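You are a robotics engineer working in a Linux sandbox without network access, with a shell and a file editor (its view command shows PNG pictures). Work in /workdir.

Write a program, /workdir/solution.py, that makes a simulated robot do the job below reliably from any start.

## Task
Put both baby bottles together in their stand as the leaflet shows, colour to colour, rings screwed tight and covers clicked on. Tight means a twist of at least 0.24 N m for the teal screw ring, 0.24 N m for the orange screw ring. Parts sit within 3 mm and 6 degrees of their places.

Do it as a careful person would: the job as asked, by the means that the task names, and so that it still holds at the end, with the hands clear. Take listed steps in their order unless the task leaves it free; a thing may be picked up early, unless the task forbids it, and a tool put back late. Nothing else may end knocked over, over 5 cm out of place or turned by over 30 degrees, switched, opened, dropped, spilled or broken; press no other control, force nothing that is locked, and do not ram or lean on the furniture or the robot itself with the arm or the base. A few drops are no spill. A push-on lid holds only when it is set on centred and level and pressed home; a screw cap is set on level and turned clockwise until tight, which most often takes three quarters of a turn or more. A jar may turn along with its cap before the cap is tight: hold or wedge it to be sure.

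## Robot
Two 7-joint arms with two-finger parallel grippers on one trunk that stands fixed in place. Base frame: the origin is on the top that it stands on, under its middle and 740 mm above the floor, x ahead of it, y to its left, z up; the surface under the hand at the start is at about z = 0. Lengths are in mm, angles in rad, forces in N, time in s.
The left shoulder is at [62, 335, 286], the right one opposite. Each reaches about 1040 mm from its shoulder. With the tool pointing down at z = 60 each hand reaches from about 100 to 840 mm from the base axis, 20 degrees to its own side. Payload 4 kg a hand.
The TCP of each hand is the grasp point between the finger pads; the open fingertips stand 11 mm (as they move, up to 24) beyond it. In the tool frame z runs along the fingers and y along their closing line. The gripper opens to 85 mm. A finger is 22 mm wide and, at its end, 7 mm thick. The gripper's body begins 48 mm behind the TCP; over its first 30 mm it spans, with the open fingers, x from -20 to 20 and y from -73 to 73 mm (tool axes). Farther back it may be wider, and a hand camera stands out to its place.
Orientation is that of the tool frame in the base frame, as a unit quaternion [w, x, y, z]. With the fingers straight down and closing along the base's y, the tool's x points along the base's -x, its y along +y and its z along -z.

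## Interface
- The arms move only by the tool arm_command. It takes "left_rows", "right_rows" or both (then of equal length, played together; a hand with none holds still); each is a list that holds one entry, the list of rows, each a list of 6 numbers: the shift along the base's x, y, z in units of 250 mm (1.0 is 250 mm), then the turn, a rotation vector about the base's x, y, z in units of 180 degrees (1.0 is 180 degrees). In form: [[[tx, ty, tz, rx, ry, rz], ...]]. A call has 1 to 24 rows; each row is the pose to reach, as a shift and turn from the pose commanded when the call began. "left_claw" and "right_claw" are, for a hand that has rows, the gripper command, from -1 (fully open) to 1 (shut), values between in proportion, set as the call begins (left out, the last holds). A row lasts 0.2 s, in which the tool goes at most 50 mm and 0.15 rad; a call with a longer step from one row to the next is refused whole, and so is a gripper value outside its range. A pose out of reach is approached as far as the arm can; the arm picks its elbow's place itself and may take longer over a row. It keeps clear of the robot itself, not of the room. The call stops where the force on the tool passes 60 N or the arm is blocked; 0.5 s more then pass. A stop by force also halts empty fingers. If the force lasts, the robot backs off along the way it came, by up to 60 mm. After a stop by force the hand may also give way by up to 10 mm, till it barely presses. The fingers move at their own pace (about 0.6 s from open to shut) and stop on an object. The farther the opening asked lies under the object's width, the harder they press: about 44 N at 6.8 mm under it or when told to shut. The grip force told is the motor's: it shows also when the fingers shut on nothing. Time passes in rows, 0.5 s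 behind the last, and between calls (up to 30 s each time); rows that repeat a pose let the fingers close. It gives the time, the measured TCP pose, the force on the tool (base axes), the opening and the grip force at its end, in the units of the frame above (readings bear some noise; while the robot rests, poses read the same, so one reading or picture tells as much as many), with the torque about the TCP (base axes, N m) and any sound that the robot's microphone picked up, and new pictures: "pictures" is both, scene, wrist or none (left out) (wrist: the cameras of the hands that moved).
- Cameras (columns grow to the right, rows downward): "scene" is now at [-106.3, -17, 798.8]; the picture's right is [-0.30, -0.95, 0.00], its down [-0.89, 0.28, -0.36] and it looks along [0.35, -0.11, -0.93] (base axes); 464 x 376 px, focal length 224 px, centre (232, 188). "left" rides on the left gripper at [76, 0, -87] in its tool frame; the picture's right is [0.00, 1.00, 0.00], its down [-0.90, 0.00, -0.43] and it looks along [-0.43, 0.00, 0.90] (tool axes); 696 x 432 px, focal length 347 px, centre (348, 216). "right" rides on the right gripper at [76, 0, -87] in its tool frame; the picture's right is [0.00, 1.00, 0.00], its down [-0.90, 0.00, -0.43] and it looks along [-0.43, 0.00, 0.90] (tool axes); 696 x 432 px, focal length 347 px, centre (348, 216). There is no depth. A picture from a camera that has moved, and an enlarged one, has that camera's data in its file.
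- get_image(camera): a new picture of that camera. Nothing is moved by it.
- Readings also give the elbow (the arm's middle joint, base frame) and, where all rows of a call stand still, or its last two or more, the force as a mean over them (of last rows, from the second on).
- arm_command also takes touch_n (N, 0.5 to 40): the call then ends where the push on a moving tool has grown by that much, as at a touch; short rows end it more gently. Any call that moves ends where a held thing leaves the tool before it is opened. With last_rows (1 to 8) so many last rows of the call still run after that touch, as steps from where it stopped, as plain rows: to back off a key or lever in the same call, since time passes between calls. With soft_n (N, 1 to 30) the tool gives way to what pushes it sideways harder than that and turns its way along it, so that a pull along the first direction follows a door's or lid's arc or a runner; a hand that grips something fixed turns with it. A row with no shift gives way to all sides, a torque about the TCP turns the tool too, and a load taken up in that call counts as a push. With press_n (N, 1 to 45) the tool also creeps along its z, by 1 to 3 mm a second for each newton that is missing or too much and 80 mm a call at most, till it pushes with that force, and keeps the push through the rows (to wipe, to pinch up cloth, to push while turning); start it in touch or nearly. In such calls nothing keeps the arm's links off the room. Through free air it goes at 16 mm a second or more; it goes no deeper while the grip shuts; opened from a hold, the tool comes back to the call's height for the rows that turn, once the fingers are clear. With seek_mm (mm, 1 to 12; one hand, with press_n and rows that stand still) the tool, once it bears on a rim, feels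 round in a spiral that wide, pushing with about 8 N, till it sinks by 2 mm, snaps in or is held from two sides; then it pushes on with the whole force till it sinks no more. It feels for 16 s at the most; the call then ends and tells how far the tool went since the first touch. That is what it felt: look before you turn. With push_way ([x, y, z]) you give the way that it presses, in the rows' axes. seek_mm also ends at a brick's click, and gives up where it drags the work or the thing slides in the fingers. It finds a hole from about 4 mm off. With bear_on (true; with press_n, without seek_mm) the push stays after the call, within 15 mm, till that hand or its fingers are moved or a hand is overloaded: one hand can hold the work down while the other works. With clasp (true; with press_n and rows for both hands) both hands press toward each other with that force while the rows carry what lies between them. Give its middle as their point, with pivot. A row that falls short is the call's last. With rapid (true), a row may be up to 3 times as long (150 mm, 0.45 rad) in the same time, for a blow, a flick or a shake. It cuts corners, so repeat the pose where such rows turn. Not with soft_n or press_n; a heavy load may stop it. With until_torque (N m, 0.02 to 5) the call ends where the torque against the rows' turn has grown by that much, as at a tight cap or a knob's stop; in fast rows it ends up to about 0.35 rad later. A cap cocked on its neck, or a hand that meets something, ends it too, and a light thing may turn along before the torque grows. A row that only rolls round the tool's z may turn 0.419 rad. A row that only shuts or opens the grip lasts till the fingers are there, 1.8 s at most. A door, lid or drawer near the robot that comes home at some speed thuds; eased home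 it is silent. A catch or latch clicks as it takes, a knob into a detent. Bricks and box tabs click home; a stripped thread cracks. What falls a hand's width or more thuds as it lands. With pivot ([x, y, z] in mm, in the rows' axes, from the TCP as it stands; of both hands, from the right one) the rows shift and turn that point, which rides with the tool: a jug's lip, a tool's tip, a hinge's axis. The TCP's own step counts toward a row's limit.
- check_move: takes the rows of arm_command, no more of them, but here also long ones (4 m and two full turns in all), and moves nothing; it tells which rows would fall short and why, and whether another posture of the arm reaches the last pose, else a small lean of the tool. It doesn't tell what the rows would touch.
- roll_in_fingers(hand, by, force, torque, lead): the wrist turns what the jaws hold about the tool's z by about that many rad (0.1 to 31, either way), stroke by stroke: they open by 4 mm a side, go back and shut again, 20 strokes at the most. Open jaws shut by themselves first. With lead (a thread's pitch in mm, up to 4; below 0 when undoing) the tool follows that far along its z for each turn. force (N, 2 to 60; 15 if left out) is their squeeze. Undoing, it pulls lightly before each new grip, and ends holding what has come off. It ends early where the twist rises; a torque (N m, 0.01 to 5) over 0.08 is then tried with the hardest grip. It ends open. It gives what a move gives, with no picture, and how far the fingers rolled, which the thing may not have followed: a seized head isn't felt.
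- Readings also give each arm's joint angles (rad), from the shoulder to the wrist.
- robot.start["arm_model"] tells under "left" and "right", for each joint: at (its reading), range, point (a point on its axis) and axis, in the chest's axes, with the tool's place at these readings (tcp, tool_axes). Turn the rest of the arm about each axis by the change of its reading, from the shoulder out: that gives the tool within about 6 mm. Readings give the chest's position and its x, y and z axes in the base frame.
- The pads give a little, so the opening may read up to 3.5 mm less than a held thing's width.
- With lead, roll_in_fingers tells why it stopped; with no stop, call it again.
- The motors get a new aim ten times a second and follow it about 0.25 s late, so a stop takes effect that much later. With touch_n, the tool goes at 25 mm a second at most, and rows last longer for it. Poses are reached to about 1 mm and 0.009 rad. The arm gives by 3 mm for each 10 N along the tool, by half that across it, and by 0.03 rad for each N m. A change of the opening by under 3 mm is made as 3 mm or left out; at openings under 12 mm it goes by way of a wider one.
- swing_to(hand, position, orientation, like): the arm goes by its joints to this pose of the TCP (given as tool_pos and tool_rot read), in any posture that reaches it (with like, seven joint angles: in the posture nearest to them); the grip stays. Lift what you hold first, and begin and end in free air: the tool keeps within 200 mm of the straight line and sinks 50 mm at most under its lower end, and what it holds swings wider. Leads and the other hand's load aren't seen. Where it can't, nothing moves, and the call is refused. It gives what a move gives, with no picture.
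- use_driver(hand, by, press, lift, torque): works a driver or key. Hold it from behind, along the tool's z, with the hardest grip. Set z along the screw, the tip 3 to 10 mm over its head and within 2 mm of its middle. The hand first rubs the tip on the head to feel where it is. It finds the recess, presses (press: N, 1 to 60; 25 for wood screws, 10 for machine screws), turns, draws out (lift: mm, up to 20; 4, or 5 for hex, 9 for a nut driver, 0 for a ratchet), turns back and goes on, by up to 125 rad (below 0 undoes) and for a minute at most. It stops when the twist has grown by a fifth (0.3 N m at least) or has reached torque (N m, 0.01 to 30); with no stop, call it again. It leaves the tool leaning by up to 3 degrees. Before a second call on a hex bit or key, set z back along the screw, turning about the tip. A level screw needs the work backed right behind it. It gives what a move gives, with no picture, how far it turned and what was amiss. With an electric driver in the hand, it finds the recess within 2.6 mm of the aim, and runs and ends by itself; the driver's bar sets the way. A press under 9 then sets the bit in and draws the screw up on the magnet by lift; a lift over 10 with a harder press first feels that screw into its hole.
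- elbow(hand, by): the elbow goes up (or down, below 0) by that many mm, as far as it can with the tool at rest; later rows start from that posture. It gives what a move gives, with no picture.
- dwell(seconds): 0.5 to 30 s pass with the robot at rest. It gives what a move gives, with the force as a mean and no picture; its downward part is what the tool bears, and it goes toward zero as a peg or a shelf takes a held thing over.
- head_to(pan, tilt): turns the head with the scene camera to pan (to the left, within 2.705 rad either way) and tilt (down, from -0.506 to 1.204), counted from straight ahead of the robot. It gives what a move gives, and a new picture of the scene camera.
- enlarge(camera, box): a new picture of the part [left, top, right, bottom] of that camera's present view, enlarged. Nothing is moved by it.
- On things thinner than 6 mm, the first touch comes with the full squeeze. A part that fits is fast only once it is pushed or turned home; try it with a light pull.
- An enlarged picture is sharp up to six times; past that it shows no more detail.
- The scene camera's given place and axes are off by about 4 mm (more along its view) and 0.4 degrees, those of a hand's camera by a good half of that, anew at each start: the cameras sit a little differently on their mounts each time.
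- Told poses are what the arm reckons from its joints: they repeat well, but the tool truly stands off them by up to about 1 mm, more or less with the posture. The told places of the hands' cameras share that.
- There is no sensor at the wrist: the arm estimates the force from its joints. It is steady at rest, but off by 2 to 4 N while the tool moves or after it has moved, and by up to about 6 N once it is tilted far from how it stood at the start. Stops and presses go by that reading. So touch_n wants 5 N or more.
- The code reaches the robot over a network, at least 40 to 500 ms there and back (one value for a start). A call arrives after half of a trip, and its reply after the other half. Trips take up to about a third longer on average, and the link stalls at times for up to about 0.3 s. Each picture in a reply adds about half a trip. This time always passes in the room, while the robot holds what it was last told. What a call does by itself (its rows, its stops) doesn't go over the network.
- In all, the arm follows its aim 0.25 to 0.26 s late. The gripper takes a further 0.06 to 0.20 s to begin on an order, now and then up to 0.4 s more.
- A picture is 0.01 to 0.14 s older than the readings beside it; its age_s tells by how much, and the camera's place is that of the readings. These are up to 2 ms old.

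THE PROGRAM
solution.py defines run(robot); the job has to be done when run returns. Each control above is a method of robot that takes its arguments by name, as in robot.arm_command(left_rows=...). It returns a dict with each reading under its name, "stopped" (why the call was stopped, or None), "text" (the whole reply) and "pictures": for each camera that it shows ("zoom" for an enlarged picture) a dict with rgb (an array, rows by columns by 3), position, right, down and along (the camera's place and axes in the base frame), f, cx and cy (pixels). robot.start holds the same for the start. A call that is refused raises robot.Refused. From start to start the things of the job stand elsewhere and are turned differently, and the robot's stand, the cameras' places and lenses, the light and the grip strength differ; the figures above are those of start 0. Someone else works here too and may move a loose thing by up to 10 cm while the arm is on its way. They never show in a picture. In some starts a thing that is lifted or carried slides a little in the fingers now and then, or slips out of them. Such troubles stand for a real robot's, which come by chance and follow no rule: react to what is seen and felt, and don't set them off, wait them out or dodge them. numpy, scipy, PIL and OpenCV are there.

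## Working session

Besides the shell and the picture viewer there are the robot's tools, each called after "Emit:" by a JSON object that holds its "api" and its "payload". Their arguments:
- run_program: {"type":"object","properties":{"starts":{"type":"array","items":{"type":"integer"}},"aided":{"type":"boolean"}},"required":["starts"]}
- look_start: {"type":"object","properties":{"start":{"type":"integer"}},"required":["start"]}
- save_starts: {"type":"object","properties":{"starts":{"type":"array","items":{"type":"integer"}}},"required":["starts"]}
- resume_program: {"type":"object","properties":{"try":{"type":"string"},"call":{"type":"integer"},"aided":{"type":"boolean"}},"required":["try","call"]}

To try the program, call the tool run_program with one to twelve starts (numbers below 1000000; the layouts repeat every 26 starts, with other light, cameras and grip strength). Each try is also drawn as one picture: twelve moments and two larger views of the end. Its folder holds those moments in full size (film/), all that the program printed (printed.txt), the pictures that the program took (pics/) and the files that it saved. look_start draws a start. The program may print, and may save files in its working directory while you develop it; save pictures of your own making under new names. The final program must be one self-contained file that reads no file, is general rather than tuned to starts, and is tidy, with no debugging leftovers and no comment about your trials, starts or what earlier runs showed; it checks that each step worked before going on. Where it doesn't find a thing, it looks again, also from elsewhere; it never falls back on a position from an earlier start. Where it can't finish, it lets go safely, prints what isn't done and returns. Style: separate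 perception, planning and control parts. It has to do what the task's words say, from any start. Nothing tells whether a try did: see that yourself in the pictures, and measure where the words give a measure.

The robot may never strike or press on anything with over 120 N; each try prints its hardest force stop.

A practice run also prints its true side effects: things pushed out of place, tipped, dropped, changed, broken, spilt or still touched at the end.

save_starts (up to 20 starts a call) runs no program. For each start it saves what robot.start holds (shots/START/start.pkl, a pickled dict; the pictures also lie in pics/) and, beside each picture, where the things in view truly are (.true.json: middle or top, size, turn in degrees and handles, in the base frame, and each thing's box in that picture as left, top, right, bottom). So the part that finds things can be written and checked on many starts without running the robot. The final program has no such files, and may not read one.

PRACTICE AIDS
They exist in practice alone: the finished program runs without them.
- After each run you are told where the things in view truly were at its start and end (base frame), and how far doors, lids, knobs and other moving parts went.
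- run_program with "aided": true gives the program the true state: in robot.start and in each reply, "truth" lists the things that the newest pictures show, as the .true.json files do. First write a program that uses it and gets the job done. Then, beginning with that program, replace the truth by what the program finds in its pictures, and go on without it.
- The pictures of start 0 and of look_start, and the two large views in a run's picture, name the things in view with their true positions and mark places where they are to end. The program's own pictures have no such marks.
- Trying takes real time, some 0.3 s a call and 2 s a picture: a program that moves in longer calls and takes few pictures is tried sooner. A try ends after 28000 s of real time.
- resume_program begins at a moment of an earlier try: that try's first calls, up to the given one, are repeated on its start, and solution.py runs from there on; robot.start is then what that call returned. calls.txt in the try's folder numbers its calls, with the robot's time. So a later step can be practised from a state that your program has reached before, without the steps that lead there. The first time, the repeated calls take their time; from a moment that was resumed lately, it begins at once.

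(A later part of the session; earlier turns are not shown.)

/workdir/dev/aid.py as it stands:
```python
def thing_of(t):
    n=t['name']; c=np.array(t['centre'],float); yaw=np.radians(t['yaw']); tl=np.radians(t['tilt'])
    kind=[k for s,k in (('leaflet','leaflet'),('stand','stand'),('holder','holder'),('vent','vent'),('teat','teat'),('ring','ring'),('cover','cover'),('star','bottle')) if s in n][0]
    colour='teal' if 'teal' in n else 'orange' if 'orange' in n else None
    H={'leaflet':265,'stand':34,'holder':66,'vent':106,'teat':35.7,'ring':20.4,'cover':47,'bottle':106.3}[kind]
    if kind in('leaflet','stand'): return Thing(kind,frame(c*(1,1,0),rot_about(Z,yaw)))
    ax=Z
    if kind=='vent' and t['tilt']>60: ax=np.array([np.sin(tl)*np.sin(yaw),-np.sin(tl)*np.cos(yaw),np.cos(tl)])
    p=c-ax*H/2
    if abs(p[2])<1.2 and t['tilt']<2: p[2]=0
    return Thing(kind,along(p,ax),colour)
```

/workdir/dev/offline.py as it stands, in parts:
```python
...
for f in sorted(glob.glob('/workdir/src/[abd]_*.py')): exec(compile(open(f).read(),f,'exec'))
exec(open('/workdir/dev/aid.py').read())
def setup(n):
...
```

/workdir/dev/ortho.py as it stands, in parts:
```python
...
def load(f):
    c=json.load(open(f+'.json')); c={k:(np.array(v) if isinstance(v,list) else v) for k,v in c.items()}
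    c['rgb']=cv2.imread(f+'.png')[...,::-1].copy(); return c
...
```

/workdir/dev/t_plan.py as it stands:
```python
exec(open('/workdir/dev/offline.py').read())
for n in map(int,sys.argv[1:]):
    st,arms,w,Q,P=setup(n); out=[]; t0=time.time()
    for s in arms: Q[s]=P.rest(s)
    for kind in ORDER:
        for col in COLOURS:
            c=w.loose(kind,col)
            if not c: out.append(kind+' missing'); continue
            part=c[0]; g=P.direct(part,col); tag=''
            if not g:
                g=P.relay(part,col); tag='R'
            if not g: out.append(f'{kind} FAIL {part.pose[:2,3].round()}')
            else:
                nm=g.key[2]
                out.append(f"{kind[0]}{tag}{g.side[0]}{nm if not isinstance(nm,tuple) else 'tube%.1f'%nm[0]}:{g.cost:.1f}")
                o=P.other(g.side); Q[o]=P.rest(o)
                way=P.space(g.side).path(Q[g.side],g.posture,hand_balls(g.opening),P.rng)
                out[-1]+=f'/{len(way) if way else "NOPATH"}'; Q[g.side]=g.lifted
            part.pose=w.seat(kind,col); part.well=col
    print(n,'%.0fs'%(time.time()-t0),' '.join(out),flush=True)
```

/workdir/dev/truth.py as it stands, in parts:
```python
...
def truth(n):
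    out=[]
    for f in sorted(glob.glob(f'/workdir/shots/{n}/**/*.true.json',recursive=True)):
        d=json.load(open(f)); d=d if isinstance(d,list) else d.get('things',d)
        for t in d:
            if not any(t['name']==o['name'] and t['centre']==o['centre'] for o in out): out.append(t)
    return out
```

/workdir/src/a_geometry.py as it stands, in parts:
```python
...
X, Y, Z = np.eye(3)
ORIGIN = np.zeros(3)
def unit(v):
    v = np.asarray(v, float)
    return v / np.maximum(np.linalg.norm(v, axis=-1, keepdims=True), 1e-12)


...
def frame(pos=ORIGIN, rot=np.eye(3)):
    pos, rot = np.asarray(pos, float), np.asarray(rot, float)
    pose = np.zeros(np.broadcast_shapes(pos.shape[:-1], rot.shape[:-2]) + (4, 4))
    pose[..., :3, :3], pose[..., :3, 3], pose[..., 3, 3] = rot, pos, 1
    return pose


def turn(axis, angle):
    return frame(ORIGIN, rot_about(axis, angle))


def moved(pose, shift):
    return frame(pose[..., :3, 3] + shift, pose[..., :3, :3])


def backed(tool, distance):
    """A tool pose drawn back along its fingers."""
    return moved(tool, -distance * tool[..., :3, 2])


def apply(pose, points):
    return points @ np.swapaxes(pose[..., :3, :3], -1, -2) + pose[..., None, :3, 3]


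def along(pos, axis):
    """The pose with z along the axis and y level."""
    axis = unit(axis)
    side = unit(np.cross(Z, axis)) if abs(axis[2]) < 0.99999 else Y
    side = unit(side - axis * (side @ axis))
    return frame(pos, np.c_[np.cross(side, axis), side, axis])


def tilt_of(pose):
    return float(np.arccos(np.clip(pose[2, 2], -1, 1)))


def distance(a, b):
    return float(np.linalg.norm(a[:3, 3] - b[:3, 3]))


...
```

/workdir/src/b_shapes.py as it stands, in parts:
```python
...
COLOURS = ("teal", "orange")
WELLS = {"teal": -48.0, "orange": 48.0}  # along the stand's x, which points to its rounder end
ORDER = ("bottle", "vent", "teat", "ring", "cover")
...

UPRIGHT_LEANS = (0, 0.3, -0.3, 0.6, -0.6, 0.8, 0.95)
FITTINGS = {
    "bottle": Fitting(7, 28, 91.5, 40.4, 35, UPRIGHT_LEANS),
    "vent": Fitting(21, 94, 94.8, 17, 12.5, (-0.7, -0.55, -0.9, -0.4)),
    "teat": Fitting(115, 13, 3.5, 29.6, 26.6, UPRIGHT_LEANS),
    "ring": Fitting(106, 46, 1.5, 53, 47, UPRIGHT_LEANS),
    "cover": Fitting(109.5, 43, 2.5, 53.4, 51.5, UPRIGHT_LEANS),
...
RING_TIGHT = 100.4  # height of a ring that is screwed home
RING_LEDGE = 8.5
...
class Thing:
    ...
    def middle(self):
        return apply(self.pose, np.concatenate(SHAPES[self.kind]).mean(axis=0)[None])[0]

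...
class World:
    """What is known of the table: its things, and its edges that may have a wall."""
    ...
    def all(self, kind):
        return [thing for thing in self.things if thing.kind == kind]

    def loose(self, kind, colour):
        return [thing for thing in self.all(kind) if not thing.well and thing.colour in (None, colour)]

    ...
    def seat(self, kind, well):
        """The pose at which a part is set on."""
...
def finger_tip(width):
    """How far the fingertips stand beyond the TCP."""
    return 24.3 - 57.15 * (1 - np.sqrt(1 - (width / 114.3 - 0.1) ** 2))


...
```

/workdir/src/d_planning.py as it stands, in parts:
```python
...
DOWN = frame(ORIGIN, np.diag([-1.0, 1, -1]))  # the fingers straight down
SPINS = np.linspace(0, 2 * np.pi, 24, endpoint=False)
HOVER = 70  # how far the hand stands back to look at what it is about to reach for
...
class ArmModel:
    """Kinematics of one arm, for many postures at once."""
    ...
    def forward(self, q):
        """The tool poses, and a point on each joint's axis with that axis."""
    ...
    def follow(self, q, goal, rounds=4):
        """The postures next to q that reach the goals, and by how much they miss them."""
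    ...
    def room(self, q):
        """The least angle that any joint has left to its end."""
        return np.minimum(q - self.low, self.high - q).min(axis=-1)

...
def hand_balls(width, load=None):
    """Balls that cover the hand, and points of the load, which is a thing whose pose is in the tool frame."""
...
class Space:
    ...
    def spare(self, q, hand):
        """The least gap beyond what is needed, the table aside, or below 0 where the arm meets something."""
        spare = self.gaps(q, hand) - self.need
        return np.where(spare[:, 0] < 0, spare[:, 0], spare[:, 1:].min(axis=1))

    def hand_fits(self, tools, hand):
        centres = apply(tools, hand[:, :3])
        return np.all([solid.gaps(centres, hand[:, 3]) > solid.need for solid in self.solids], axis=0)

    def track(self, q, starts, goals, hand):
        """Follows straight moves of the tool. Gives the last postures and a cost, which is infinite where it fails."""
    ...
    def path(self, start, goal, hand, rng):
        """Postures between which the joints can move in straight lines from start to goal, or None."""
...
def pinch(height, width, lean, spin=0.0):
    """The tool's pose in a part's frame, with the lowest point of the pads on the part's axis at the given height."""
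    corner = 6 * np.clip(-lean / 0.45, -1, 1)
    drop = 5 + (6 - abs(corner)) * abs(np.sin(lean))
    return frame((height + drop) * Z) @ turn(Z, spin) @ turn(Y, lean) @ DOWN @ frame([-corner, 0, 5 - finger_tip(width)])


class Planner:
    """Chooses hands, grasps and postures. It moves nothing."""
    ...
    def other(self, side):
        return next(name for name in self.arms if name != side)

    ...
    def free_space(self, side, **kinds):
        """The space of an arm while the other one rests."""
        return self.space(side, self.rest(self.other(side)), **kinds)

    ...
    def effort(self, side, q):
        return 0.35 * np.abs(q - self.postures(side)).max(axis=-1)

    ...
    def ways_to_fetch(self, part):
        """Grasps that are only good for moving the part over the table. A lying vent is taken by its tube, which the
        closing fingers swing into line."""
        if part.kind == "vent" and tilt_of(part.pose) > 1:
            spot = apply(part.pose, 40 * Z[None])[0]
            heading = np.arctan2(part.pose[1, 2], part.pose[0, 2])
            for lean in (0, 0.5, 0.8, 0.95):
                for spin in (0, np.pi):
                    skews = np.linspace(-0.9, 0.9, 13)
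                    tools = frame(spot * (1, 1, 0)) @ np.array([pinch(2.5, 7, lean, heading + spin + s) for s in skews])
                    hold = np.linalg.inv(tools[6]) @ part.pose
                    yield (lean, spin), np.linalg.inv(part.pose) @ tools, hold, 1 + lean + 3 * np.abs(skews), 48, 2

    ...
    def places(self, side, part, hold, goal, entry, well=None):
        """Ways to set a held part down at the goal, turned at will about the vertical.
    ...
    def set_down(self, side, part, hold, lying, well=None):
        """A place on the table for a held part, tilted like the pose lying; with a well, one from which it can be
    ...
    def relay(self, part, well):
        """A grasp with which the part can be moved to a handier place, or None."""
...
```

```bash
cd /workdir; python - <<'E'
s=open('src/b_shapes.py').read()
s=s.replace("UPRIGHT_LEANS = (0, 0.3, -0.3, 0.6, -0.6, 0.8, 0.95)","UPRIGHT_LEANS = (0, 0.3, -0.3, 0.6, -0.6, 0.8, 0.95, 1.1)")
open('src/b_shapes.py','w').write(s)
s=open('src/d_planning.py').read()
s=s.replace("for lean in (0, 0.5, 0.8, 0.95):","for lean in (0, 0.5, 0.8, 1.0, 1.15):").replace("np.linspace(-0.9, 0.9, 13)","np.linspace(-1, 1, 13)")
s=s.rstrip('\n')+'''

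    def from_above(self, thing, height, width, opening):
        """For each arm, the postures that bring the fingertips straight down to a height on a mounted thing.

        Gives the side, the tool pose and the posture above it, the best first."""
        tools = frame(thing.pose[:3, 3]) @ np.array([pinch(height, width, 0, spin) for spin in SPINS])
        hand, found = hand_balls(opening), []
        for side in self.arms:
            space = self.free_space(side, close=self.world.mounted(thing.well))
            index, cost, (above,) = space.options(tools, hand, [[(moved(tools, 50 * Z), hand)]])
            found += zip(cost + self.effort(side, above), [side] * len(index), tools[index], above)
        return [option[1:] for option in sorted(found, key=lambda option: option[0])]

    def free_roll(self, side, q, well, other_q=None):
        """How far the wrist can roll from q, against the clock and with it, as seen from above."""
        arm, angles = self.arms[side], np.arange(0, 5.6, 0.1)
        space = self.space(side, other_q, close=self.world.mounted(well))
        clockwise = -np.sign(arm.forward(q)[2][0, 6, 2])
        free = []
        for way in (-clockwise, clockwise):
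            rolled = q + np.outer(way * angles, np.eye(7)[6])
            good = (space.spare(rolled, hand_balls(64)) > 0) & (np.abs(rolled[:, 6]) < max(2.65, abs(q[6]) + 0.01))
            free.append(angles[max(0, np.argmin(np.r_[good, False]) - 1)])
        return free

    def steadying(self, side, bottle, turner_q):
        """A grasp of a mounted bottle from the side while the other hand is on its ring, or None.

        Gives the tool pose, the poses that lead to it, the posture at the first of them and the other wrist's roll."""
        turner = self.other(side)
        tools = frame(bottle.pose[:3, 3] + 58 * Z) @ np.array([
            turn(Z, spin) @ turn(Y, lean) @ DOWN @ frame(-6 * Z) for lean in (1.45, 1.25, 1.0, -1.0) for spin in SPINS])
        near = backed(tools, 62)
        far, hand = moved(near, 70 * Z), hand_balls(70)
        back, forth = self.free_roll(turner, turner_q, bottle.well, self.rest(side))
        clockwise = -np.sign(self.arms[turner].forward(turner_q)[2][0, 6, 2]) * np.eye(7)[6]
        found = []
        for roll in np.arange(-back, forth - 0.75, 0.6):
            space, later = (self.space(side, turner_q + (roll + extra) * clockwise, close=[bottle]) for extra in (0, 0.7))
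            fits = np.flatnonzero(later.hand_fits(tools, hand))
            index, cost, (outside,) = space.options(tools[fits], hand, [[(near[fits], hand), (far[fits], hand)]])
            cost = cost + self.effort(side, outside) + 0.1 * abs(roll)
            found += [(c, tools[i], [far[i], near[i]], q, roll) for c, i, q in zip(cost, fits[index], outside)]
        return min(found, key=lambda option: option[0])[1:] if found else None


'''
open('src/d_planning.py','w').write(s)
E
cat > src/e_control.py <<'E'
# ======================================================================================================================
# Control
# ======================================================================================================================


class Trouble(Exception):
    """A step did not work out. The job looks again and goes on from what it sees."""


class Link:
    """The robot's controls, with its latest readings and what its microphone picked up."""

    def __init__(self, robot):
        self.robot, self.readings, self.heard = robot, dict(robot.start), []

    def call(self, control, **arguments):
        try:
            reply = getattr(self.robot, control)(**arguments)
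        except self.robot.Refused as refusal:
            raise Trouble(f"{control} was refused: {refusal}") from refusal
        self.readings.update(reply)
        self.heard += [str(reply["heard"])] if reply.get("heard") else []
        return reply

    def picture(self, camera, window=None):
        if window is None:
            return self.call("get_image", camera=camera)["pictures"][camera]
        return self.call("enlarge", camera=camera, box=[int(edge) for edge in window])["pictures"]["zoom"]


class Hand:
    """Moves one arm and its fingers."""

    def __init__(self, link, side, arm):
        self.link, self.side, self.arm = link, side, arm
        self.load = None  # the thing in the fingers
        self.hold = None  # its pose in the tool frame

    def reading(self, name):
        return np.array(self.link.readings[f"{self.side}_{name}"], float)

    @property
    def pose(self):
        return frame(self.reading("tool_pos"), Rotation.from_quat(np.roll(self.reading("tool_rot"), -1)).as_matrix())

    @property
    def joints(self):
        return self.reading("joint angles")

    @property
    def width(self):
        return float(self.reading("width"))

    def balls(self):
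        return hand_balls(self.width, self.load and Thing(self.load.kind, self.hold))

    def command(self, shifts, turns, **options):
        """Plays rows of shifts and rotation vectors. Gives why they were stopped, or None."""
        rows = np.c_[np.asarray(shifts) / 250, np.asarray(turns) / np.pi].tolist()
        return self.checked(self.link.call("arm_command", **{f"{self.side}_rows": [rows]}, **options))

    def checked(self, reply):
        stopped = reply["stopped"]
        if stopped and "left the tool" in stopped:
            raise Trouble(f"the {self.load} slipped out of the {self.side} hand")
        return stopped

    def glide(self, goal, step=30, touch=None):
        """Moves the tool in a straight line. With touch it ends early at that force, and says whether it did."""
        shift = goal[:3, 3] - self.pose[:3, 3]
        twist = Rotation.from_matrix(goal[:3, :3] @ self.pose[:3, :3].T).as_rotvec()
        count = int(max(np.linalg.norm(shift) / step, np.linalg.norm(twist) / 0.14)) + 1
        share = np.minimum(np.arange(1, min(count, 23) + 2) / count, 1)[:, None]
        stopped = self.command(share * shift, share * twist, **({"touch_n": touch} if touch else {}))
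        if stopped and touch and "as much as was asked" in stopped:
            return True
        if stopped:
            raise Trouble(stopped)
        if count > 23:
            return self.glide(goal, step, touch)
        if distance(self.pose, goal) > 5:
            raise Trouble(f"the {self.side} hand fell short by {distance(self.pose, goal):.0f} mm")
        return False

    def settle(self, goal):
        """Moves to a pose and takes out what is left of the error."""
        for _ in range(2):
            if distance(self.pose, goal) > 0.5 or np.abs(self.pose - goal)[:3, :3].max() > 0.01:
                self.glide(goal)

    def swing(self, q):
        goal = self.arm.forward(q)[0][0]
        orientation = np.roll(Rotation.from_matrix(goal[:3, :3]).as_quat(), 1)
        stopped = self.checked(self.link.call("swing_to", hand=self.side, position=goal[:3, 3].tolist(),
                                              orientation=orientation.tolist(), like=q.tolist()))
        if stopped or distance(self.pose, goal) > 15:
            raise Trouble(stopped or f"the {self.side} arm did not arrive")

    def grip(self, opening):
        """Drives the fingers to an opening, and waits until they stand."""
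        for _ in range(3):
            before = self.width
            self.command(np.zeros((3, 3)), np.zeros((3, 3)), **{f"{self.side}_claw": float(1 - opening / 42.5)})
            if abs(self.width - opening) < 0.5 or abs(self.width - before) < 0.4:
                break

    def press(self, force, rows=5):
        return self.command(np.zeros((rows, 3)), np.zeros((rows, 3)), press_n=force)

    def twist(self, angle, force, centre, rate=0.14, **options):
        """Turns the tool clockwise about the vertical through centre while it presses down."""
        count = int(angle / rate) + 1
        share = np.arange(1, count + 1)[:, None] / count
        drift = np.clip((centre - self.pose[:3, 3]) * (1, 1, 0), -2, 2)
        return self.command(np.minimum(3 * share, 1) * drift, -share * angle * Z, press_n=force, **options)

    def ease_off(self, force):
        """Rises after a press, which leaves the arm's aim below the tool."""
        self.command([(6 + 0.8 * force) * Z] * 2, np.zeros((2, 3)))


E
cat > src/f_job.py <<'E'
# ======================================================================================================================
# The job
# ======================================================================================================================

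TIGHT = 0.24  # N m
ATTEMPTS = 6


def aimed(tool, hold, goal):
    """The tool pose, turned as little as need be, that brings a held part's origin and axis to those of the goal."""
    axis = (tool @ hold)[:3, 2]
    cross = np.cross(axis, goal[:3, 2])
    rot = Rotation.from_rotvec(unit(cross) * np.arctan2(np.linalg.norm(cross), axis @ goal[:3, 2])).as_matrix() @ tool[:3, :3]
    return frame(goal[:3, 3] - rot @ hold[:3, 3], rot)


class Job:
    def __init__(self, robot):
        self.link, self.world = Link(robot), World()
        self.eyes = Eyes(self.world)
        arms = {side: ArmModel(model, robot.start["chest position"]) for side, model in robot.start["arm_model"].items()}
        self.hands = {side: Hand(self.link, side, arm) for side, arm in arms.items()}
        self.planner = Planner(arms, self.world, lambda side: self.hands[side].joints)
        self.steps = [(kind, well) for kind in ORDER for well in COLOURS]

    def run(self):
        try:
            self.survey()
            while self.steps:
                self.persist(*self.steps[0])
                self.steps.pop(0)
        except Trouble as trouble:
            print(f"Giving up: {trouble}")
        for hand in self.hands.values():
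            self.recover(hand)
            self.attempt(self.park, hand)
        print("Not done: " + ", ".join(f"{kind} of the {well} bottle" for kind, well in self.steps) if self.steps
              else "Both bottles are put together.")

    def attempt(self, action, *arguments):
        try:
            action(*arguments)
            return True
        except Trouble as trouble:
            print(f"{self.link.readings['clock']:.0f} s: {trouble}")
            return False

    def persist(self, kind, well):
        for _ in range(ATTEMPTS):
            if self.attempt(self.step, kind, well):
                print(f"{self.link.readings['clock']:.0f} s: the {kind} of the {well} bottle is in place")
                return
            for hand in self.hands.values():
                self.recover(hand)
        raise Trouble(f"the {kind} of the {well} bottle would not go in place")

    def step(self, kind, well):
        part = next((thing for thing in self.world.mounted(well) if thing.kind == kind), None)
        if not part or not self.seated(part):
            part = self.bring(kind, well, part)
        if kind == "ring":
            self.screw(part)
        if kind == "cover":
            self.click(part)

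    # ---- Looking

    def look(self, hand):
        """A view from a hand's camera, in which the hand's load is measured anew."""
        view = self.eyes.hand_view(self.link.picture(hand.side), hand.side, hand.pose, hand.width)
        if hand.load:
            hand.load.pose = hand.pose @ hand.hold
            if not self.eyes.in_hand(view, hand.load, hand.pose):
                raise Trouble(f"the {hand.load} is no longer in the {hand.side} hand")
            hand.hold = np.linalg.inv(hand.pose) @ hand.load.pose
        return view

    SURVEY

    # ---- Moving about

    def travel(self, hand, q):
        space = self.planner.space(hand.side, absent=[hand.load])
        way = space.path(hand.joints, q, hand.balls(), self.planner.rng)
        if not way:
            raise Trouble(f"no free path for the {hand.side} arm")
        for posture in way:
            hand.swing(posture)

    def park(self, hand):
        rest = self.planner.rest(hand.side)
        if np.abs(hand.joints - rest).max() > 0.15:
            self.travel(hand, rest)

    def go(self, hand, q):
        """Travels to a posture once the other arm is out of the way."""
        self.park(self.hands[self.planner.other(hand.side)])
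        self.travel(hand, q)

    def clear_way(self, hand, goal, close):
        """Whether the tool can go straight to the goal."""
        space = self.planner.space(hand.side, close=close, absent=[hand.load])
        return np.isfinite(space.track(hand.joints[None], hand.pose[None], goal[None], hand_balls(hand.width))[1][0])

    def withdraw(self, hand):
        """Takes a hand out from among the things, straight up or back along its fingers."""
        if hand.pose[2, 3] < 190:
            goals = [moved(hand.pose, 70 * Z), backed(hand.pose, 60), moved(hand.pose, 35 * Z)]
            q, miss = hand.arm.follow(np.tile(hand.joints, (3, 1)), np.array(goals), 8)
            hand.glide(goals[np.argmax((miss < 2) & (hand.arm.room(q) > 0.03))], step=15)

    def recover(self, hand):
        """Frees a hand after trouble: what it still holds goes back on the table."""
        if hand.load:
            self.attempt(self.withdraw, hand)
            if self.attempt(self.look, hand):
                self.attempt(self.put_down, hand)
        if hand.load or hand.width < 60:
            if hand.load:
                self.world.things.remove(hand.load)
            hand.load = None
            self.attempt(hand.grip, min(85, hand.width + 16))
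        self.attempt(self.withdraw, hand)

    # ---- Taking and setting down

    def bring(self, kind, well, part=None):
        """Mounts a part, by way of a handier place on the table if no one grasp will do."""
        for _ in range(4):
            candidates = [part] if part else self.find(kind, well)
            grasps = [(self.planner.direct(thing, well), thing) for thing in candidates]
            direct = sorted((pair for pair in grasps if pair[0]), key=lambda pair: pair[0].cost)
            grasp, thing = direct[0] if direct else (self.planner.relay(candidates[0], well), candidates[0])
            if not grasp:
                self.planner.failed.clear()
                raise Trouble(f"no way to take the {thing}")
            hand = self.hands[grasp.side]
            if not self.take(hand, thing, grasp):
                continue
            if direct and self.mount(hand, well):
                return thing
            self.put_down(hand, well)
            part = None
        raise Trouble(f"the {kind} has not reached its place yet")

    def take(self, hand, part, grasp):
        """Grips and lifts a part. Gives False, with nothing touched, if it is not as the grasp was planned for."""
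        planned = part.pose @ grasp.tool
        self.planner.failed.add(grasp.key)
        hand.grip(grasp.opening)
        self.go(hand, grasp.posture)
        for stand_off in (HOVER / 2, 0):
            seen = part in self.eyes.review(self.look(hand))
            tool = part.pose @ grasp.tool
            if not seen or np.abs(tool - planned)[:3, :3].max() > 0.3 or distance(tool, planned) > (30 if stand_off else 8):
                self.planner.failed.discard(grasp.key)
                hand.glide(backed(hand.pose, 0 if stand_off else HOVER / 2))
                return False
            if not self.clear_way(hand, tool, [part] + self.world.mounted(part.well or "")):
                raise Trouble(f"the way to the {part} is not clear")
            planned = tool
            if hand.glide(backed(tool, stand_off), step=20 if stand_off else 5, touch=None if stand_off else 9):
                raise Trouble(f"the hand met something on its way to the {part}")
        hand.settle(tool)
        hand.grip(grasp.squeeze)
        if hand.width < grasp.squeeze - 1.5 or (part.kind != "teat" and hand.width < grasp.squeeze + 0.4):
            raise Trouble(f"the fingers missed the {part}")
        hand.load, hand.hold, part.well = part, grasp.hold, None
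        self.planner.failed.discard(grasp.key)
        hand.glide(moved(hand.pose, grasp.lift * Z), step=15)
        self.look(hand)
        return True

    def mount(self, hand, well):
        """Sets the held part on its bottle. Gives False, still holding it, if it cannot be done with this hold."""
        part, fit = hand.load, FITTINGS[hand.load.kind]
        for _ in range(3):
            tools, costs, looks = self.planner.places(hand.side, part, hand.hold, self.world.seat(part.kind, well),
                                                      fit.entry, well)
            if not len(tools):
                return False
            best = np.argmin(costs + self.planner.effort(hand.side, looks))
            self.go(hand, looks[best])
            if not self.eyes.on_stand(self.look(hand), well):
                self.find_stand()
                continue
            tool = aimed(hand.pose, hand.hold, self.world.seat(part.kind, well))
            above = moved(tool, (fit.entry + 12) * Z)
            if distance(tool, tools[best]) < 25 and self.clear_way(hand, above, self.world.mounted(well)):
                break
        else:
            return False
        for height in (fit.entry + 12, min(fit.entry + 6, 16)):
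            if hand.glide(moved(tool, height * Z), step=15, touch=9 if height < fit.entry else None):
                raise Trouble(f"the {part} met something on its way in")
            self.look(hand)
            tool = aimed(hand.pose, hand.hold, self.world.seat(part.kind, well))
            hand.settle(moved(tool, height * Z))
        hand.glide(moved(tool, -0.7 * Z), step=3, touch=6)
        self.let_go(hand)
        part.well = well
        hand.glide(moved(hand.pose, 35 * Z), step=15)
        self.eyes.mounted(self.look(hand), part)
        hand.glide(above if fit.entry > 35 else backed(hand.pose, 30), step=20)
        if not self.seated(part):
            raise Trouble(f"the {part} does not sit right")
        return True

    def put_down(self, hand, well=None):
        part = hand.load
        lying = resting(part.kind, hand.pose @ hand.hold)
        found = self.planner.set_down(hand.side, part, hand.hold, lying, well)
        found = found or self.planner.set_down(hand.side, part, hand.hold, lying)
        if not found:
            raise Trouble(f"no place to set the {part} down")
        tool, posture = found
        goal = tool @ hand.hold
        self.go(hand, posture)
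        self.eyes.review(self.look(hand))
        tool = aimed(hand.pose, hand.hold, goal)
        hand.glide(moved(tool, 42 * Z))
        if not self.clear_way(hand, moved(tool, 3 * Z), []):
            raise Trouble(f"the place for the {part} is not clear")
        hand.glide(tool, step=5, touch=6)
        self.let_go(hand)
        part.pose = resting(part.kind, part.pose)
        hand.glide(moved(hand.pose, 42 * Z), step=15)
        hand.glide(backed(hand.pose, HOVER))
        self.eyes.review(self.look(hand))

    def let_go(self, hand):
        hand.load.pose = hand.pose @ hand.hold
        hand.grip(max(hand.width, FITTINGS[hand.load.kind].width) + 14)
        hand.load = None

    def seated(self, part):
        """Whether a part, as last seen, sits on what lies under it."""
        under = [thing for thing in self.world.mounted(part.well) if ORDER.index(thing.kind) < ORDER.index(part.kind)]
        centre = under[-1].pose[:3, 3] if under else apply(self.world.all("stand")[0].pose, WELLS[part.well] * X[None])[0]
        height = part.pose[2, 3] - FITTINGS[part.kind].seat
        return np.linalg.norm((part.middle() - centre)[:2]) < 4 and tilt_of(part.pose) < 0.12 and -8 < height < 4

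    # ---- Screwing and clicking

    def come_over(self, part, height, width, opening):
        """Brings a hand straight above a mounted part. Gives the hand and its pose with the fingertips at the height."""
        for _ in range(3):
            options = self.planner.from_above(part, height, width, opening)[:30]
            if not options:
                break
            if part.kind == "ring":
                rolls = [sum(self.planner.free_roll(side, q, part.well, self.planner.rest(self.planner.other(side))))
                         for side, _, q in options]
                options = [option for option, roll in zip(options, rolls) if roll > 0.8 * max(rolls)]
            side, tool, q = options[0]
            hand = self.hands[side]
            hand.grip(max(opening, 64))
            self.go(hand, q)
            if not self.eyes.on_stand(self.look(hand), part.well):
                self.find_stand()
                continue
            goal = frame(part.pose[:3, 3]) @ pinch(height, width, 0)
            if distance(goal, tool) < 15:
                return hand, frame(goal[:3, 3], tool[:3, :3])
        raise Trouble(f"no hand can come over the {part}")

    def roll(self, hand, angle, place):
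        """Turns an open hand clockwise about the vertical, and brings it upright to the place."""
        heading = np.arctan2(-hand.pose[1, 0], -hand.pose[0, 0])
        for share in np.linspace(0, 1, int(abs(angle) / 2.8) + 2)[1:]:
            hand.glide(frame(place) @ turn(Z, heading - share * angle) @ DOWN)

    def take_ring(self, hand, place, force):
        """Grips a ring by its upper part and presses on its ledge."""
        self.roll(hand, 0, place + 1.5 * Z)
        hand.grip(0)
        if not 44 < hand.width < 56:
            raise Trouble("the fingers missed the ring")
        hand.press(force)

    def leave_ring(self, hand, force):
        place = hand.pose[:3, 3]
        hand.grip(62)
        hand.ease_off(force)
        return place

    def screw(self, ring):
        """Runs a ring down its thread under a press, then tightens it while the other hand holds the bottle."""
        hand, tool = self.come_over(ring, RING_LEDGE, 48.4, 64)
        place, centre, first = tool[:3, 3], tool[:3, 3], tool[2, 3]
        if hand.glide(moved(tool, 4 * Z), step=5, touch=9):
            raise Trouble("the hand met something on its way to the ring")
        turned, heights = 0, []
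        while turned < 22:
            back, forth = self.planner.free_roll(hand.side, hand.joints, ring.well)
            if back + forth < 0.5:
                raise Trouble("no room to turn the ring")
            self.roll(hand, -back, place + 4 * Z)
            self.take_ring(hand, place, 10)
            parts = int((back + forth) / 2.8) + 1
            for _ in range(parts):
                force = 10 if turned < 2.5 else 20
                stopped = hand.twist((back + forth) / parts, force, centre)
                if stopped:
                    self.leave_ring(hand, force)
                    raise Trouble(stopped)
                turned += (back + forth) / parts
                heights.append((turned, hand.pose[2, 3]))
            place = np.r_[centre[:2], self.leave_ring(hand, force)[2]]
            ring.pose = moved(ring.pose, (place[2] - centre[2]) * Z)
            centre = place
            DEBUG('stroke', heights, first)
            earlier = [height for angle, height in heights if angle < turned - 2]
            if turned > 9.5 and earlier[-1] - place[2] < 0.7:
                break
        twist = self.tighten(hand, ring, place)
        self.roll(hand, 0, place + 50 * Z)
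        self.eyes.mounted(self.look(hand), ring)
        if abs(ring.pose[2, 3] - RING_TIGHT) > 3 or tilt_of(ring.pose) > 0.1:
            raise Trouble(f"the {ring} has not run down its thread")
        if twist < TIGHT:
            raise Trouble(f"the {ring} took only {twist:.2f} N m")
        print(f"The {ring} took a twist of {twist:.2f} N m.")

    def tighten(self, hand, ring, place):
        """Twists the ring against the other hand, which holds the bottle and measures the twist."""
        helper = self.hands[self.planner.other(hand.side)]
        bottle = self.world.mounted(ring.well)[0]
        bottle.pose = frame(np.r_[place[:2], bottle.pose[2, 3]])
        self.roll(hand, 0, place + 4 * Z)
        plan = self.planner.steadying(helper.side, bottle, hand.joints)
        if not plan:
            raise Trouble("the other hand cannot reach the bottle")
        tool, lead, posture, roll = plan
        self.roll(hand, roll, place + 4 * Z)
        helper.grip(70)
        self.travel(helper, posture)
        try:
            helper.glide(lead[1], step=20)
            if helper.glide(tool, step=5, touch=9):
                raise Trouble("the helping hand met something")
            helper.settle(tool)
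            helper.grip(44)
            for _ in range(12):
                self.take_ring(hand, place, 20)
                before = np.r_[helper.reading("ft_force"), helper.reading("torque")]
                angle = min(1.4, self.planner.free_roll(hand.side, hand.joints, ring.well)[1])
                stopped = hand.twist(max(angle, 0.3), 20, place, rate=0.06, until_torque=2 * TIGHT)
                change = np.r_[helper.reading("ft_force"), helper.reading("torque")] - before
                twist = -change[5] - np.cross((helper.pose[:3, 3] - place) / 1000, change[:3])[2]
                DEBUG('tighten', angle, stopped, change.round(2), twist, hand.reading('torque'))
                place = np.r_[place[:2], self.leave_ring(hand, 20)[2]]
                if twist > 1.3 * TIGHT:
                    break
                self.roll(hand, -self.planner.free_roll(hand.side, hand.joints, ring.well)[0], place + 4 * Z)
            return twist
        finally:
            helper.grip(70)
            for pose in lead[::-1]:
                helper.glide(pose, step=15)
            self.park(helper)

    def click(self, cover):
        """Presses a cover home with the shut fingers."""
        hand, tool = self.come_over(cover, 47, 0, 0)
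        hand.grip(0)
        hand.glide(moved(tool, 10 * Z), step=20)
        hand.glide(moved(tool, -5 * Z), step=3, touch=6)
        hand.press(25, rows=8)
        top = hand.pose[2, 3] - finger_tip(0)
        hand.ease_off(25)
        hand.glide(moved(tool, 50 * Z))
        DEBUG('click', top, self.link.heard)
        if top > FITTINGS["cover"].seat + 47 + 1.5:
            raise Trouble(f"the {cover} has not clicked home")


def run(robot):
    Job(robot).run()
E
cat > dev/aid_eyes.py <<'E'
import pickle
LOG=[]
class AV:
    def __init__(s,**k): s.__dict__.update(k)
class Eyes:
    def __init__(s,world): s.world=world; s.n=0
    def save(s,pic,**k):
        d={a:b for a,b in pic.items() if a!='rgb'}; d['png']=cv2.imencode('.png',pic['rgb'])[1]; d.update(k); d['truth']=JOB.link.readings.get('truth')
        d['things']=[(t.kind,t.colour,t.well,t.pose) for t in s.world.things]
        d['clock']=JOB.link.readings['clock']
        pickle.dump(d,open('view%03d.pkl'%s.n,'wb')); s.n+=1
    def hand_view(s,pic,side,pose,width):
        import inspect
        h=JOB.hands[side]
        s.save(pic,side=side,tool=pose,width=width,load=h.load and (h.load.kind,h.load.colour),hold=h.hold,where=inspect.stack()[2].function,line=inspect.stack()[2].lineno)
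        return AV(truth=[thing_of(t) for t in JOB.link.readings['truth']],raw=JOB.link.readings['truth'])
    def match(s,view,part,r=130):
        c=[(np.linalg.norm(t.middle()-part.middle()),i) for i,t in enumerate(view.truth) if t.kind==part.kind and t.colour==part.colour]
        return min(c)[1] if c and min(c)[0]<r else None
    def review(s,view):
        seen=[]
        for part in s.world.things:
            if part.well or any(h.load is part for h in JOB.hands.values()): continue
            i=s.match(view,part,60)
            if i is not None:
                t=view.truth[i]
                if part.kind in('vent','stand','leaflet') or view.raw[i]['tilt']>20: part.pose=t.pose
                else: part.pose=frame(t.pose[:3,3],part.pose[:3,:3])
                if view.raw[i]['tilt']>20 and part.kind!='vent': DEBUG('TIPPED',view.raw[i])
                seen.append(part); view.truth[i]=Thing('x',t.pose)
        for t,raw in zip(view.truth,view.raw):
            if t.kind in ORDER+('holder','stand') and t.middle()[2]<56 and raw['foot_top_z'][0]<3:
                c=[p for p in s.world.all(t.kind) if p.colour==t.colour and p not in seen and not p.well and np.linalg.norm(p.middle()-t.middle())<130 and not any(h.load is p for h in JOB.hands.values())]
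                if c: DEBUG('MOVED',raw); c[0].pose=t.pose; seen.append(c[0])
                elif not any(p.kind==t.kind and np.linalg.norm(p.middle()-t.middle())<60 for p in s.world.things): DEBUG('NEW',raw); s.world.things.append(t); seen.append(t)
        return seen+[p for p in s.world.things if p.well]
    def in_hand(s,view,part,tool):
        H={'vent':106,'teat':35.7,'ring':20.4,'cover':47,'bottle':106.3}[part.kind]
        mid=apply(part.pose,H/2*Z[None])[0]
        c=[(np.linalg.norm(mid-r['centre']),k) for k,(t,r) in enumerate(zip(view.truth,view.raw)) if t.kind==part.kind]
        if not c or min(c)[0]>25: return False
        r=view.raw[min(c)[1]]; d=r['centre']-mid
        if np.linalg.norm(d)>2.2 or abs(np.radians(r['tilt'])-tilt_of(part.pose))>0.06: DEBUG('inhand',part,(d@tool[:3,:3]).round(1),r['tilt'],round(np.degrees(tilt_of(part.pose))))
        if part.kind=='vent':
            nub=apply(part.pose,(99 if JOB.hands['left'].load is part and JOB.hands['left'].width>10 or JOB.hands['right'].load is part and JOB.hands['right'].width>10 else 53)*Z[None])[0]
            if np.linalg.norm(nub-mid)>20:
                ax=unit(nub-r['centre']); part.pose=frame(nub-99*ax,aimed(part.pose,np.eye(4),along(nub,ax))[:3,:3]); return True
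        part.pose=moved(part.pose,d); return True
    def on_stand(s,view,well):
        st=s.world.all('stand')[0]; i=s.match(view,st,200)
        if i is not None:
            new=view.truth[i].pose
            if distance(new,st.pose)>3: DEBUG('STAND MOVED',view.raw[i])
            for p in s.world.things:
                if p.well: p.pose=new@np.linalg.inv(st.pose)@p.pose
            st.pose=new
        for p in s.world.mounted(well): s.mounted(view,p)
        return True
    def mounted(s,view,part):
        i=s.match(view,part,25)
        if i is not None:
            part.pose=view.truth[i].pose@turn(Y,np.radians(view.raw[i]['tilt']))
            import inspect
            if inspect.stack()[1].function!='on_stand': DEBUG('mounted',part,view.raw[i]['centre'],view.raw[i]['tilt'],view.raw[i]['yaw'],[r['yaw'] for r in view.raw if part.well+' star' in r['name']])
def resting(kind,pose):
    if kind=='vent':
        ax=unit(pose[:3,2]*(1,1,0))*np.cos(0.17)+Z*np.sin(0.17)
        p=frame(pose[:3,3]*(1,1,0)+3.5*Z,aimed(pose,np.eye(4),along(ORIGIN,ax))[:3,:3]); return p
    return frame(pose[:3,3]*(1,1,0),aimed(pose,np.eye(4),np.eye(4))[:3,:3])
E
cat > dev/aid_survey.txt <<'E'
    def survey(self):
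        global JOB; JOB=self
        st=self.link.robot.start
        self.eyes.save(st['pictures']['scene'],where='start',head=st['head pan, tilt'])
        self.world.things=[thing_of(t) for t in st['truth']]
        lf=self.world.all('leaflet')[0]; nrm=lf.pose[:3,1]
        self.world.edges=[(nrm,lf.pose[:3,3]@nrm+140,True)]
        for h in self.hands.values():
            self.eyes.save(st['pictures'][h.side],side=h.side,tool=h.pose,width=h.width,load=None,where='start')
        for h in self.hands.values(): self.park(h)
        self.eyes.save(self.link.picture('scene'),where='scene')
        self.eyes.review(AV(truth=[thing_of(t) for t in self.link.readings['truth']],raw=self.link.readings['truth']))
        for x in (40,160,280):
            for y in (20,130,240):
                self.eyes.save(self.link.picture('scene',[x,y,x+155,y+126]),where='tile')
    def find(self,kind,well):
        if not self.world.loose(kind,well):
            for h in self.hands.values():
                if h.joints[3]>1.0 or abs(h.joints[1])>0.2: self.eyes.review(self.look(h))
        if not self.world.loose(kind,well):
            for h in self.hands.values(): self.park(h)
            self.eyes.save(self.link.picture('scene'),where='scene')
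            self.eyes.review(AV(truth=[thing_of(t) for t in self.link.readings['truth']],raw=self.link.readings['truth']))
        if not self.world.loose(kind,well): raise Trouble('not found')
        return self.world.loose(kind,well)
    def find_stand(self): pass
E
cat > dev/build_aid.py <<'E'
r=lambda f:open('/workdir/'+f).read()
dbg="def DEBUG(*a): print('  [%.0f]'%JOB.link.readings['clock'],*a)\n"
open('/workdir/solution.py','w').write(r('src/a_geometry.py')+r('src/b_shapes.py')+dbg+r('dev/aid.py')+r('dev/aid_eyes.py')+r('src/d_planning.py')+r('src/e_control.py')+r('src/f_job.py').replace('    SURVEY\n',r('dev/aid_survey.txt')))
E
python dev/build_aid.py; python -c "import solution"; export OMP_NUM_THREADS=1; python dev/t_plan.py 8 20
```

```text
8 12s br0.3:2.3/1 br0.3:1.2/1 vent FAIL [996. -25.] vl-0.7:4.2/2 tr0.3:3.4/1 tl0:2.4/2 rl0:0.5/1 rl0:0.7/1 cl0:1.4/2 cl0:2.1/2
20 12s bl0:1.4/2 bl0:0.9/1 vRrtube0.0:1.8/2 vr-0.7:3.9/2 tr0:1.7/1 tl0:2.8/3 rl0:1.3/2 rl0:1.2/1 cl1.1:6.3/2 cr0.3:2.7/2
```

Emit:
{"api": "run_program", "payload": {"starts": [1,10], "aided": true}}

```text
start 1: the program ran to its end; ended at 1629 s after 871 calls; force stops 0; side effects: none; picture: runs/020_start1/film.png
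truly, at the start (base frame, mm): bottle stand middle [537.0, -3.0, 17.0], turned 51.0 degrees; teal star bottle middle [532.0, -211.0, 53.0], turned -102.0 degrees; vent tube middle [237.0, 113.0, 12.0], turned 14.0 degrees; bottle teat middle [347.0, -46.0, 18.0], turned 168.0 degrees; orange star bottle middle [824.0, -226.0, 53.0], turned -143.0 degrees; vent tube middle [670.0, -67.0, 12.0], turned 178.0 degrees; bottle teat middle [675.0, 95.0, 18.0], turned 153.0 degrees; teal screw ring middle [361.0, -146.0, 10.0], turned 141.0 degrees; teal bottle cover middle [355.0, 115.0, 24.0], turned 84.0 degrees; orange screw ring middle [771.0, -58.0, 10.0], turned -177.0 degrees; orange bottle cover middle [657.0, -254.0, 24.0], turned 56.0 degrees; bottle leaflet middle [533.0, 291.0, 133.0], turned 0.0 degrees; tube holder middle [240.0, -25.0, 33.0], turned -90.0 degrees
truly, at the end (base frame, mm): bottle stand middle [547.0, -21.0, 17.0], turned 50.0 degrees; teal star bottle middle [517.0, -59.0, 61.0], turned -24.0 degrees; vent tube middle [577.0, 14.0, 75.0], turned 82.0 degrees; bottle teat middle [577.0, 14.0, 134.0], turned -162.0 degrees; orange star bottle middle [577.0, 15.0, 61.0], turned -99.0 degrees; bottle teat middle [516.0, -59.0, 133.0], turned -170.0 degrees; teal screw ring middle [517.0, -59.0, 111.0], turned 46.0 degrees; teal bottle cover middle [355.0, 115.0, 24.0], turned 84.0 degrees; orange screw ring middle [771.0, -58.0, 10.0], turned -177.0 degrees; orange bottle cover middle [657.0, -254.0, 24.0], turned 56.0 degrees
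1473] tighten 1.0 stopped in row 4 (left hand): the torque grew by the amount asked; the commanded pose is now the measured one [-0.3  -0.5  -0.9   0.17  0.01 -0.05] 0.053160000000000006 [-0.05 -0.37 -0.01]
  [1486] tighten 1.4 stopped in row 3 (left hand): the torque grew by the amount asked; the commanded pose is now the measured one [-0.7   1.9   0.6  -0.19  0.04  0.12] -0.12006 [ 0.13 -0.06 -0.11]
  [1499] tighten 1.4 stopped in row 3 (left hand): the torque grew by the amount asked; the commanded pose is now the measured one [-0.3   1.4   1.1  -0.44 -0.21  0.03] -0.03225 [-0.12 -0.13  0.03]
  [1514] tighten 1.4 stopped in row 3 (left hand): the torque grew by the amount asked; the commanded pose is now the measured one [-2.3   0.8   0.1   0.06 -0.32  0.03] -0.017760000000000022 [-0.23  0.14 -0.26]
  [1526] tighten 1.4 stopped in row 3 (left hand): the torque grew by the amount asked; the commanded pose is now the measured one [ 0.    1.6  -0.2  -0.11 -0.05 -0.09] 0.08456000000000004 [-0.01 -0.19  0.02]
  [1539] tighten 1.4 stopped in row 4 (left hand): the torque grew by the amount asked; the commanded pose is now the measured one [-0.8  -0.8   1.6  -0.34 -0.09 -0.04] 0.04839999999999997 [ 0.   -0.22 -0.2 ]
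  [1552] tighten 1.4 stopped in row 4 (left hand): the torque grew by the amount asked; the commanded pose is now the measured one [ 0.1   1.    0.8  -0.2   0.02  0.1 ] -0.10427000000000002 [ 0.22 -0.11 -0.11]
  [1566] tighten 1.4 stopped in row 4 (left hand): the torque grew by the amount asked; the commanded pose is now the measured one [ 1.6   3.5   1.1  -0.26 -0.24 -0.15] 0.12600999999999984 [-0.34  0.05 -0.06]
  [1580] tighten 1.4 stopped in row 5 (left hand): the torque grew by the amount asked; the commanded pose is now the measured one [ 0.6   2.    0.7  -0.24 -0.53  0.  ] -0.01078 [-0.25  0.16 -0.06]
  [1593] tighten 1.4 stopped in row 4 (left hand): the torque grew by the amount asked; the commanded pose is now the measured one [-0.7  -0.4   1.   -0.2  -0.09  0.11] -0.10374 [-0.28  0.28 -0.09]
  [1606] tighten 1.4 stopped in row 4 (left hand): the torque grew by the amount asked; the commanded pose is now the measured one [ 0.2   1.4  -0.2  -0.09 -0.1   0.19] -0.19677999999999998 [-0.02 -0.11 -0.02]
1619 s: swing_to was refused: it found no way there; nothing moved
Giving up: the ring of the teal bottle would not go in place
Not done: ring of the teal bottle, ring of the orange bottle, cover of the teal bottle, cover of the orange bottle

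start 10: the program ran to its end; ended at 1128 s after 637 calls; force stops 0; side effects: none; picture: runs/020_start10/film.png
truly, at the start (base frame, mm): bottle stand middle [633.0, -60.0, 17.0], turned 3.0 degrees; teal star bottle middle [339.0, -102.0, 53.0], turned 89.0 degrees; vent tube middle [433.0, 38.0, 12.0], turned 42.0 degrees; bottle teat middle [696.0, -200.0, 18.0], turned 73.0 degrees; orange star bottle middle [579.0, 115.0, 53.0], turned -22.0 degrees; vent tube middle [834.0, -63.0, 12.0], turned -17.0 degrees; bottle teat middle [493.0, -132.0, 18.0], turned 29.0 degrees; teal screw ring middle [606.0, -221.0, 10.0], turned -96.0 degrees; teal bottle cover middle [196.0, -163.0, 24.0], turned -51.0 degrees; orange screw ring middle [779.0, -207.0, 10.0], turned 11.0 degrees; orange bottle cover middle [750.0, 40.0, 24.0], turned 55.0 degrees; bottle leaflet middle [484.0, 292.0, 133.0], turned 2.0 degrees; tube holder middle [240.0, -25.0, 33.0], turned -90.0 degrees
truly, at the end (base frame, mm): bottle stand middle [642.0, -52.0, 17.0], turned -6.0 degrees; teal star bottle middle [594.0, -48.0, 61.0], turned -151.0 degrees; vent tube middle [691.0, -59.0, 74.0], turned -40.0 degrees; bottle teat middle [595.0, -48.0, 133.0], turned -177.0 degrees; orange star bottle middle [691.0, -59.0, 61.0], turned -131.0 degrees; vent tube middle [594.0, -49.0, 74.0], turned 136.0 degrees; bottle teat middle [691.0, -59.0, 133.0], turned -77.0 degrees; teal screw ring middle [594.0, -48.0, 111.0], turned -156.0 degrees; teal bottle cover middle [196.0, -163.0, 24.0], turned -51.0 degrees; orange screw ring middle [691.0, -59.0, 111.0], turned 127.0 degrees; orange bottle cover middle [750.0, 40.0, 24.0], turned 55.0 degrees
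p.float64(7.800000000000001), np.float64(129.9)), (np.float64(10.4), np.float64(128.3)), (np.float64(13.0), np.float64(128.5)), (np.float64(15.6), np.float64(128.5))] 135.52797402824925
806 s: the other hand cannot reach the bottle
  [842] stroke [(np.float64(2.6), np.float64(130.7)), (np.float64(5.2), np.float64(128.3))] 130.52797402824925
  [868] stroke [(np.float64(2.6), np.float64(130.7)), (np.float64(5.2), np.float64(128.3)), (np.float64(7.800000000000001), np.float64(128.7)), (np.float64(10.4), np.float64(128.7))] 130.52797402824925
869 s: the other hand cannot reach the bottle
  [904] stroke [(np.float64(2.6), np.float64(131.6)), (np.float64(5.2), np.float64(128.5))] 130.52797402824925
  [932] stroke [(np.float64(2.6), np.float64(131.6)), (np.float64(5.2), np.float64(128.5)), (np.float64(7.800000000000001), np.float64(128.7)), (np.float64(10.4), np.float64(128.5))] 130.52797402824925
932 s: the other hand cannot reach the bottle
  [938] STAND MOVED {'name': 'bottle stand', 'centre': [639.0, -57.0, 17.0], 'size': [180.0, 84.0, 34.0], 'yaw': 0.0, 'tilt': 0, 'foot_top_z': [0.0, 34.0]}
  [967] stroke [(np.float64(2.6), np.float64(130.7)), (np.float64(5.2), np.float64(128.5))] 130.52797402824925
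  [994] stroke [(np.float64(2.6), np.float64(130.7)), (np.float64(5.2), np.float64(128.5)), (np.float64(7.800000000000001), np.float64(128.4)), (np.float64(10.4), np.float64(128.3))] 130.52797402824925
995 s: the other hand cannot reach the bottle
  [1031] stroke [(np.float64(2.6), np.float64(130.8)), (np.float64(5.2), np.float64(128.9))] 130.52797402824925
  [1057] stroke [(np.float64(2.6), np.float64(130.8)), (np.float64(5.2), np.float64(128.9)), (np.float64(7.800000000000001), np.float64(128.8)), (np.float64(10.4), np.float64(128.5))] 130.52797402824925
1058 s: the other hand cannot reach the bottle
  [1064] STAND MOVED {'name': 'bottle stand', 'centre': [642.0, -53.0, 17.0], 'size': [180.0, 84.0, 34.0], 'yaw': -6.0, 'tilt': 0, 'foot_top_z': [0.0, 34.0]}
  [1093] stroke [(np.float64(2.6), np.float64(131.0)), (np.float64(5.2), np.float64(128.5))] 130.52797402824925
  [1120] stroke [(np.float64(2.6), np.float64(131.0)), (np.float64(5.2), np.float64(128.5)), (np.float64(7.800000000000001), np.float64(128.6)), (np.float64(10.4), np.float64(128.5))] 130.52797402824925
1121 s: the other hand cannot reach the bottle
Giving up: the ring of the orange bottle would not go in place
Not done: ring of the orange bottle, cover of the teal bottle, cover of the orange bottle
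```

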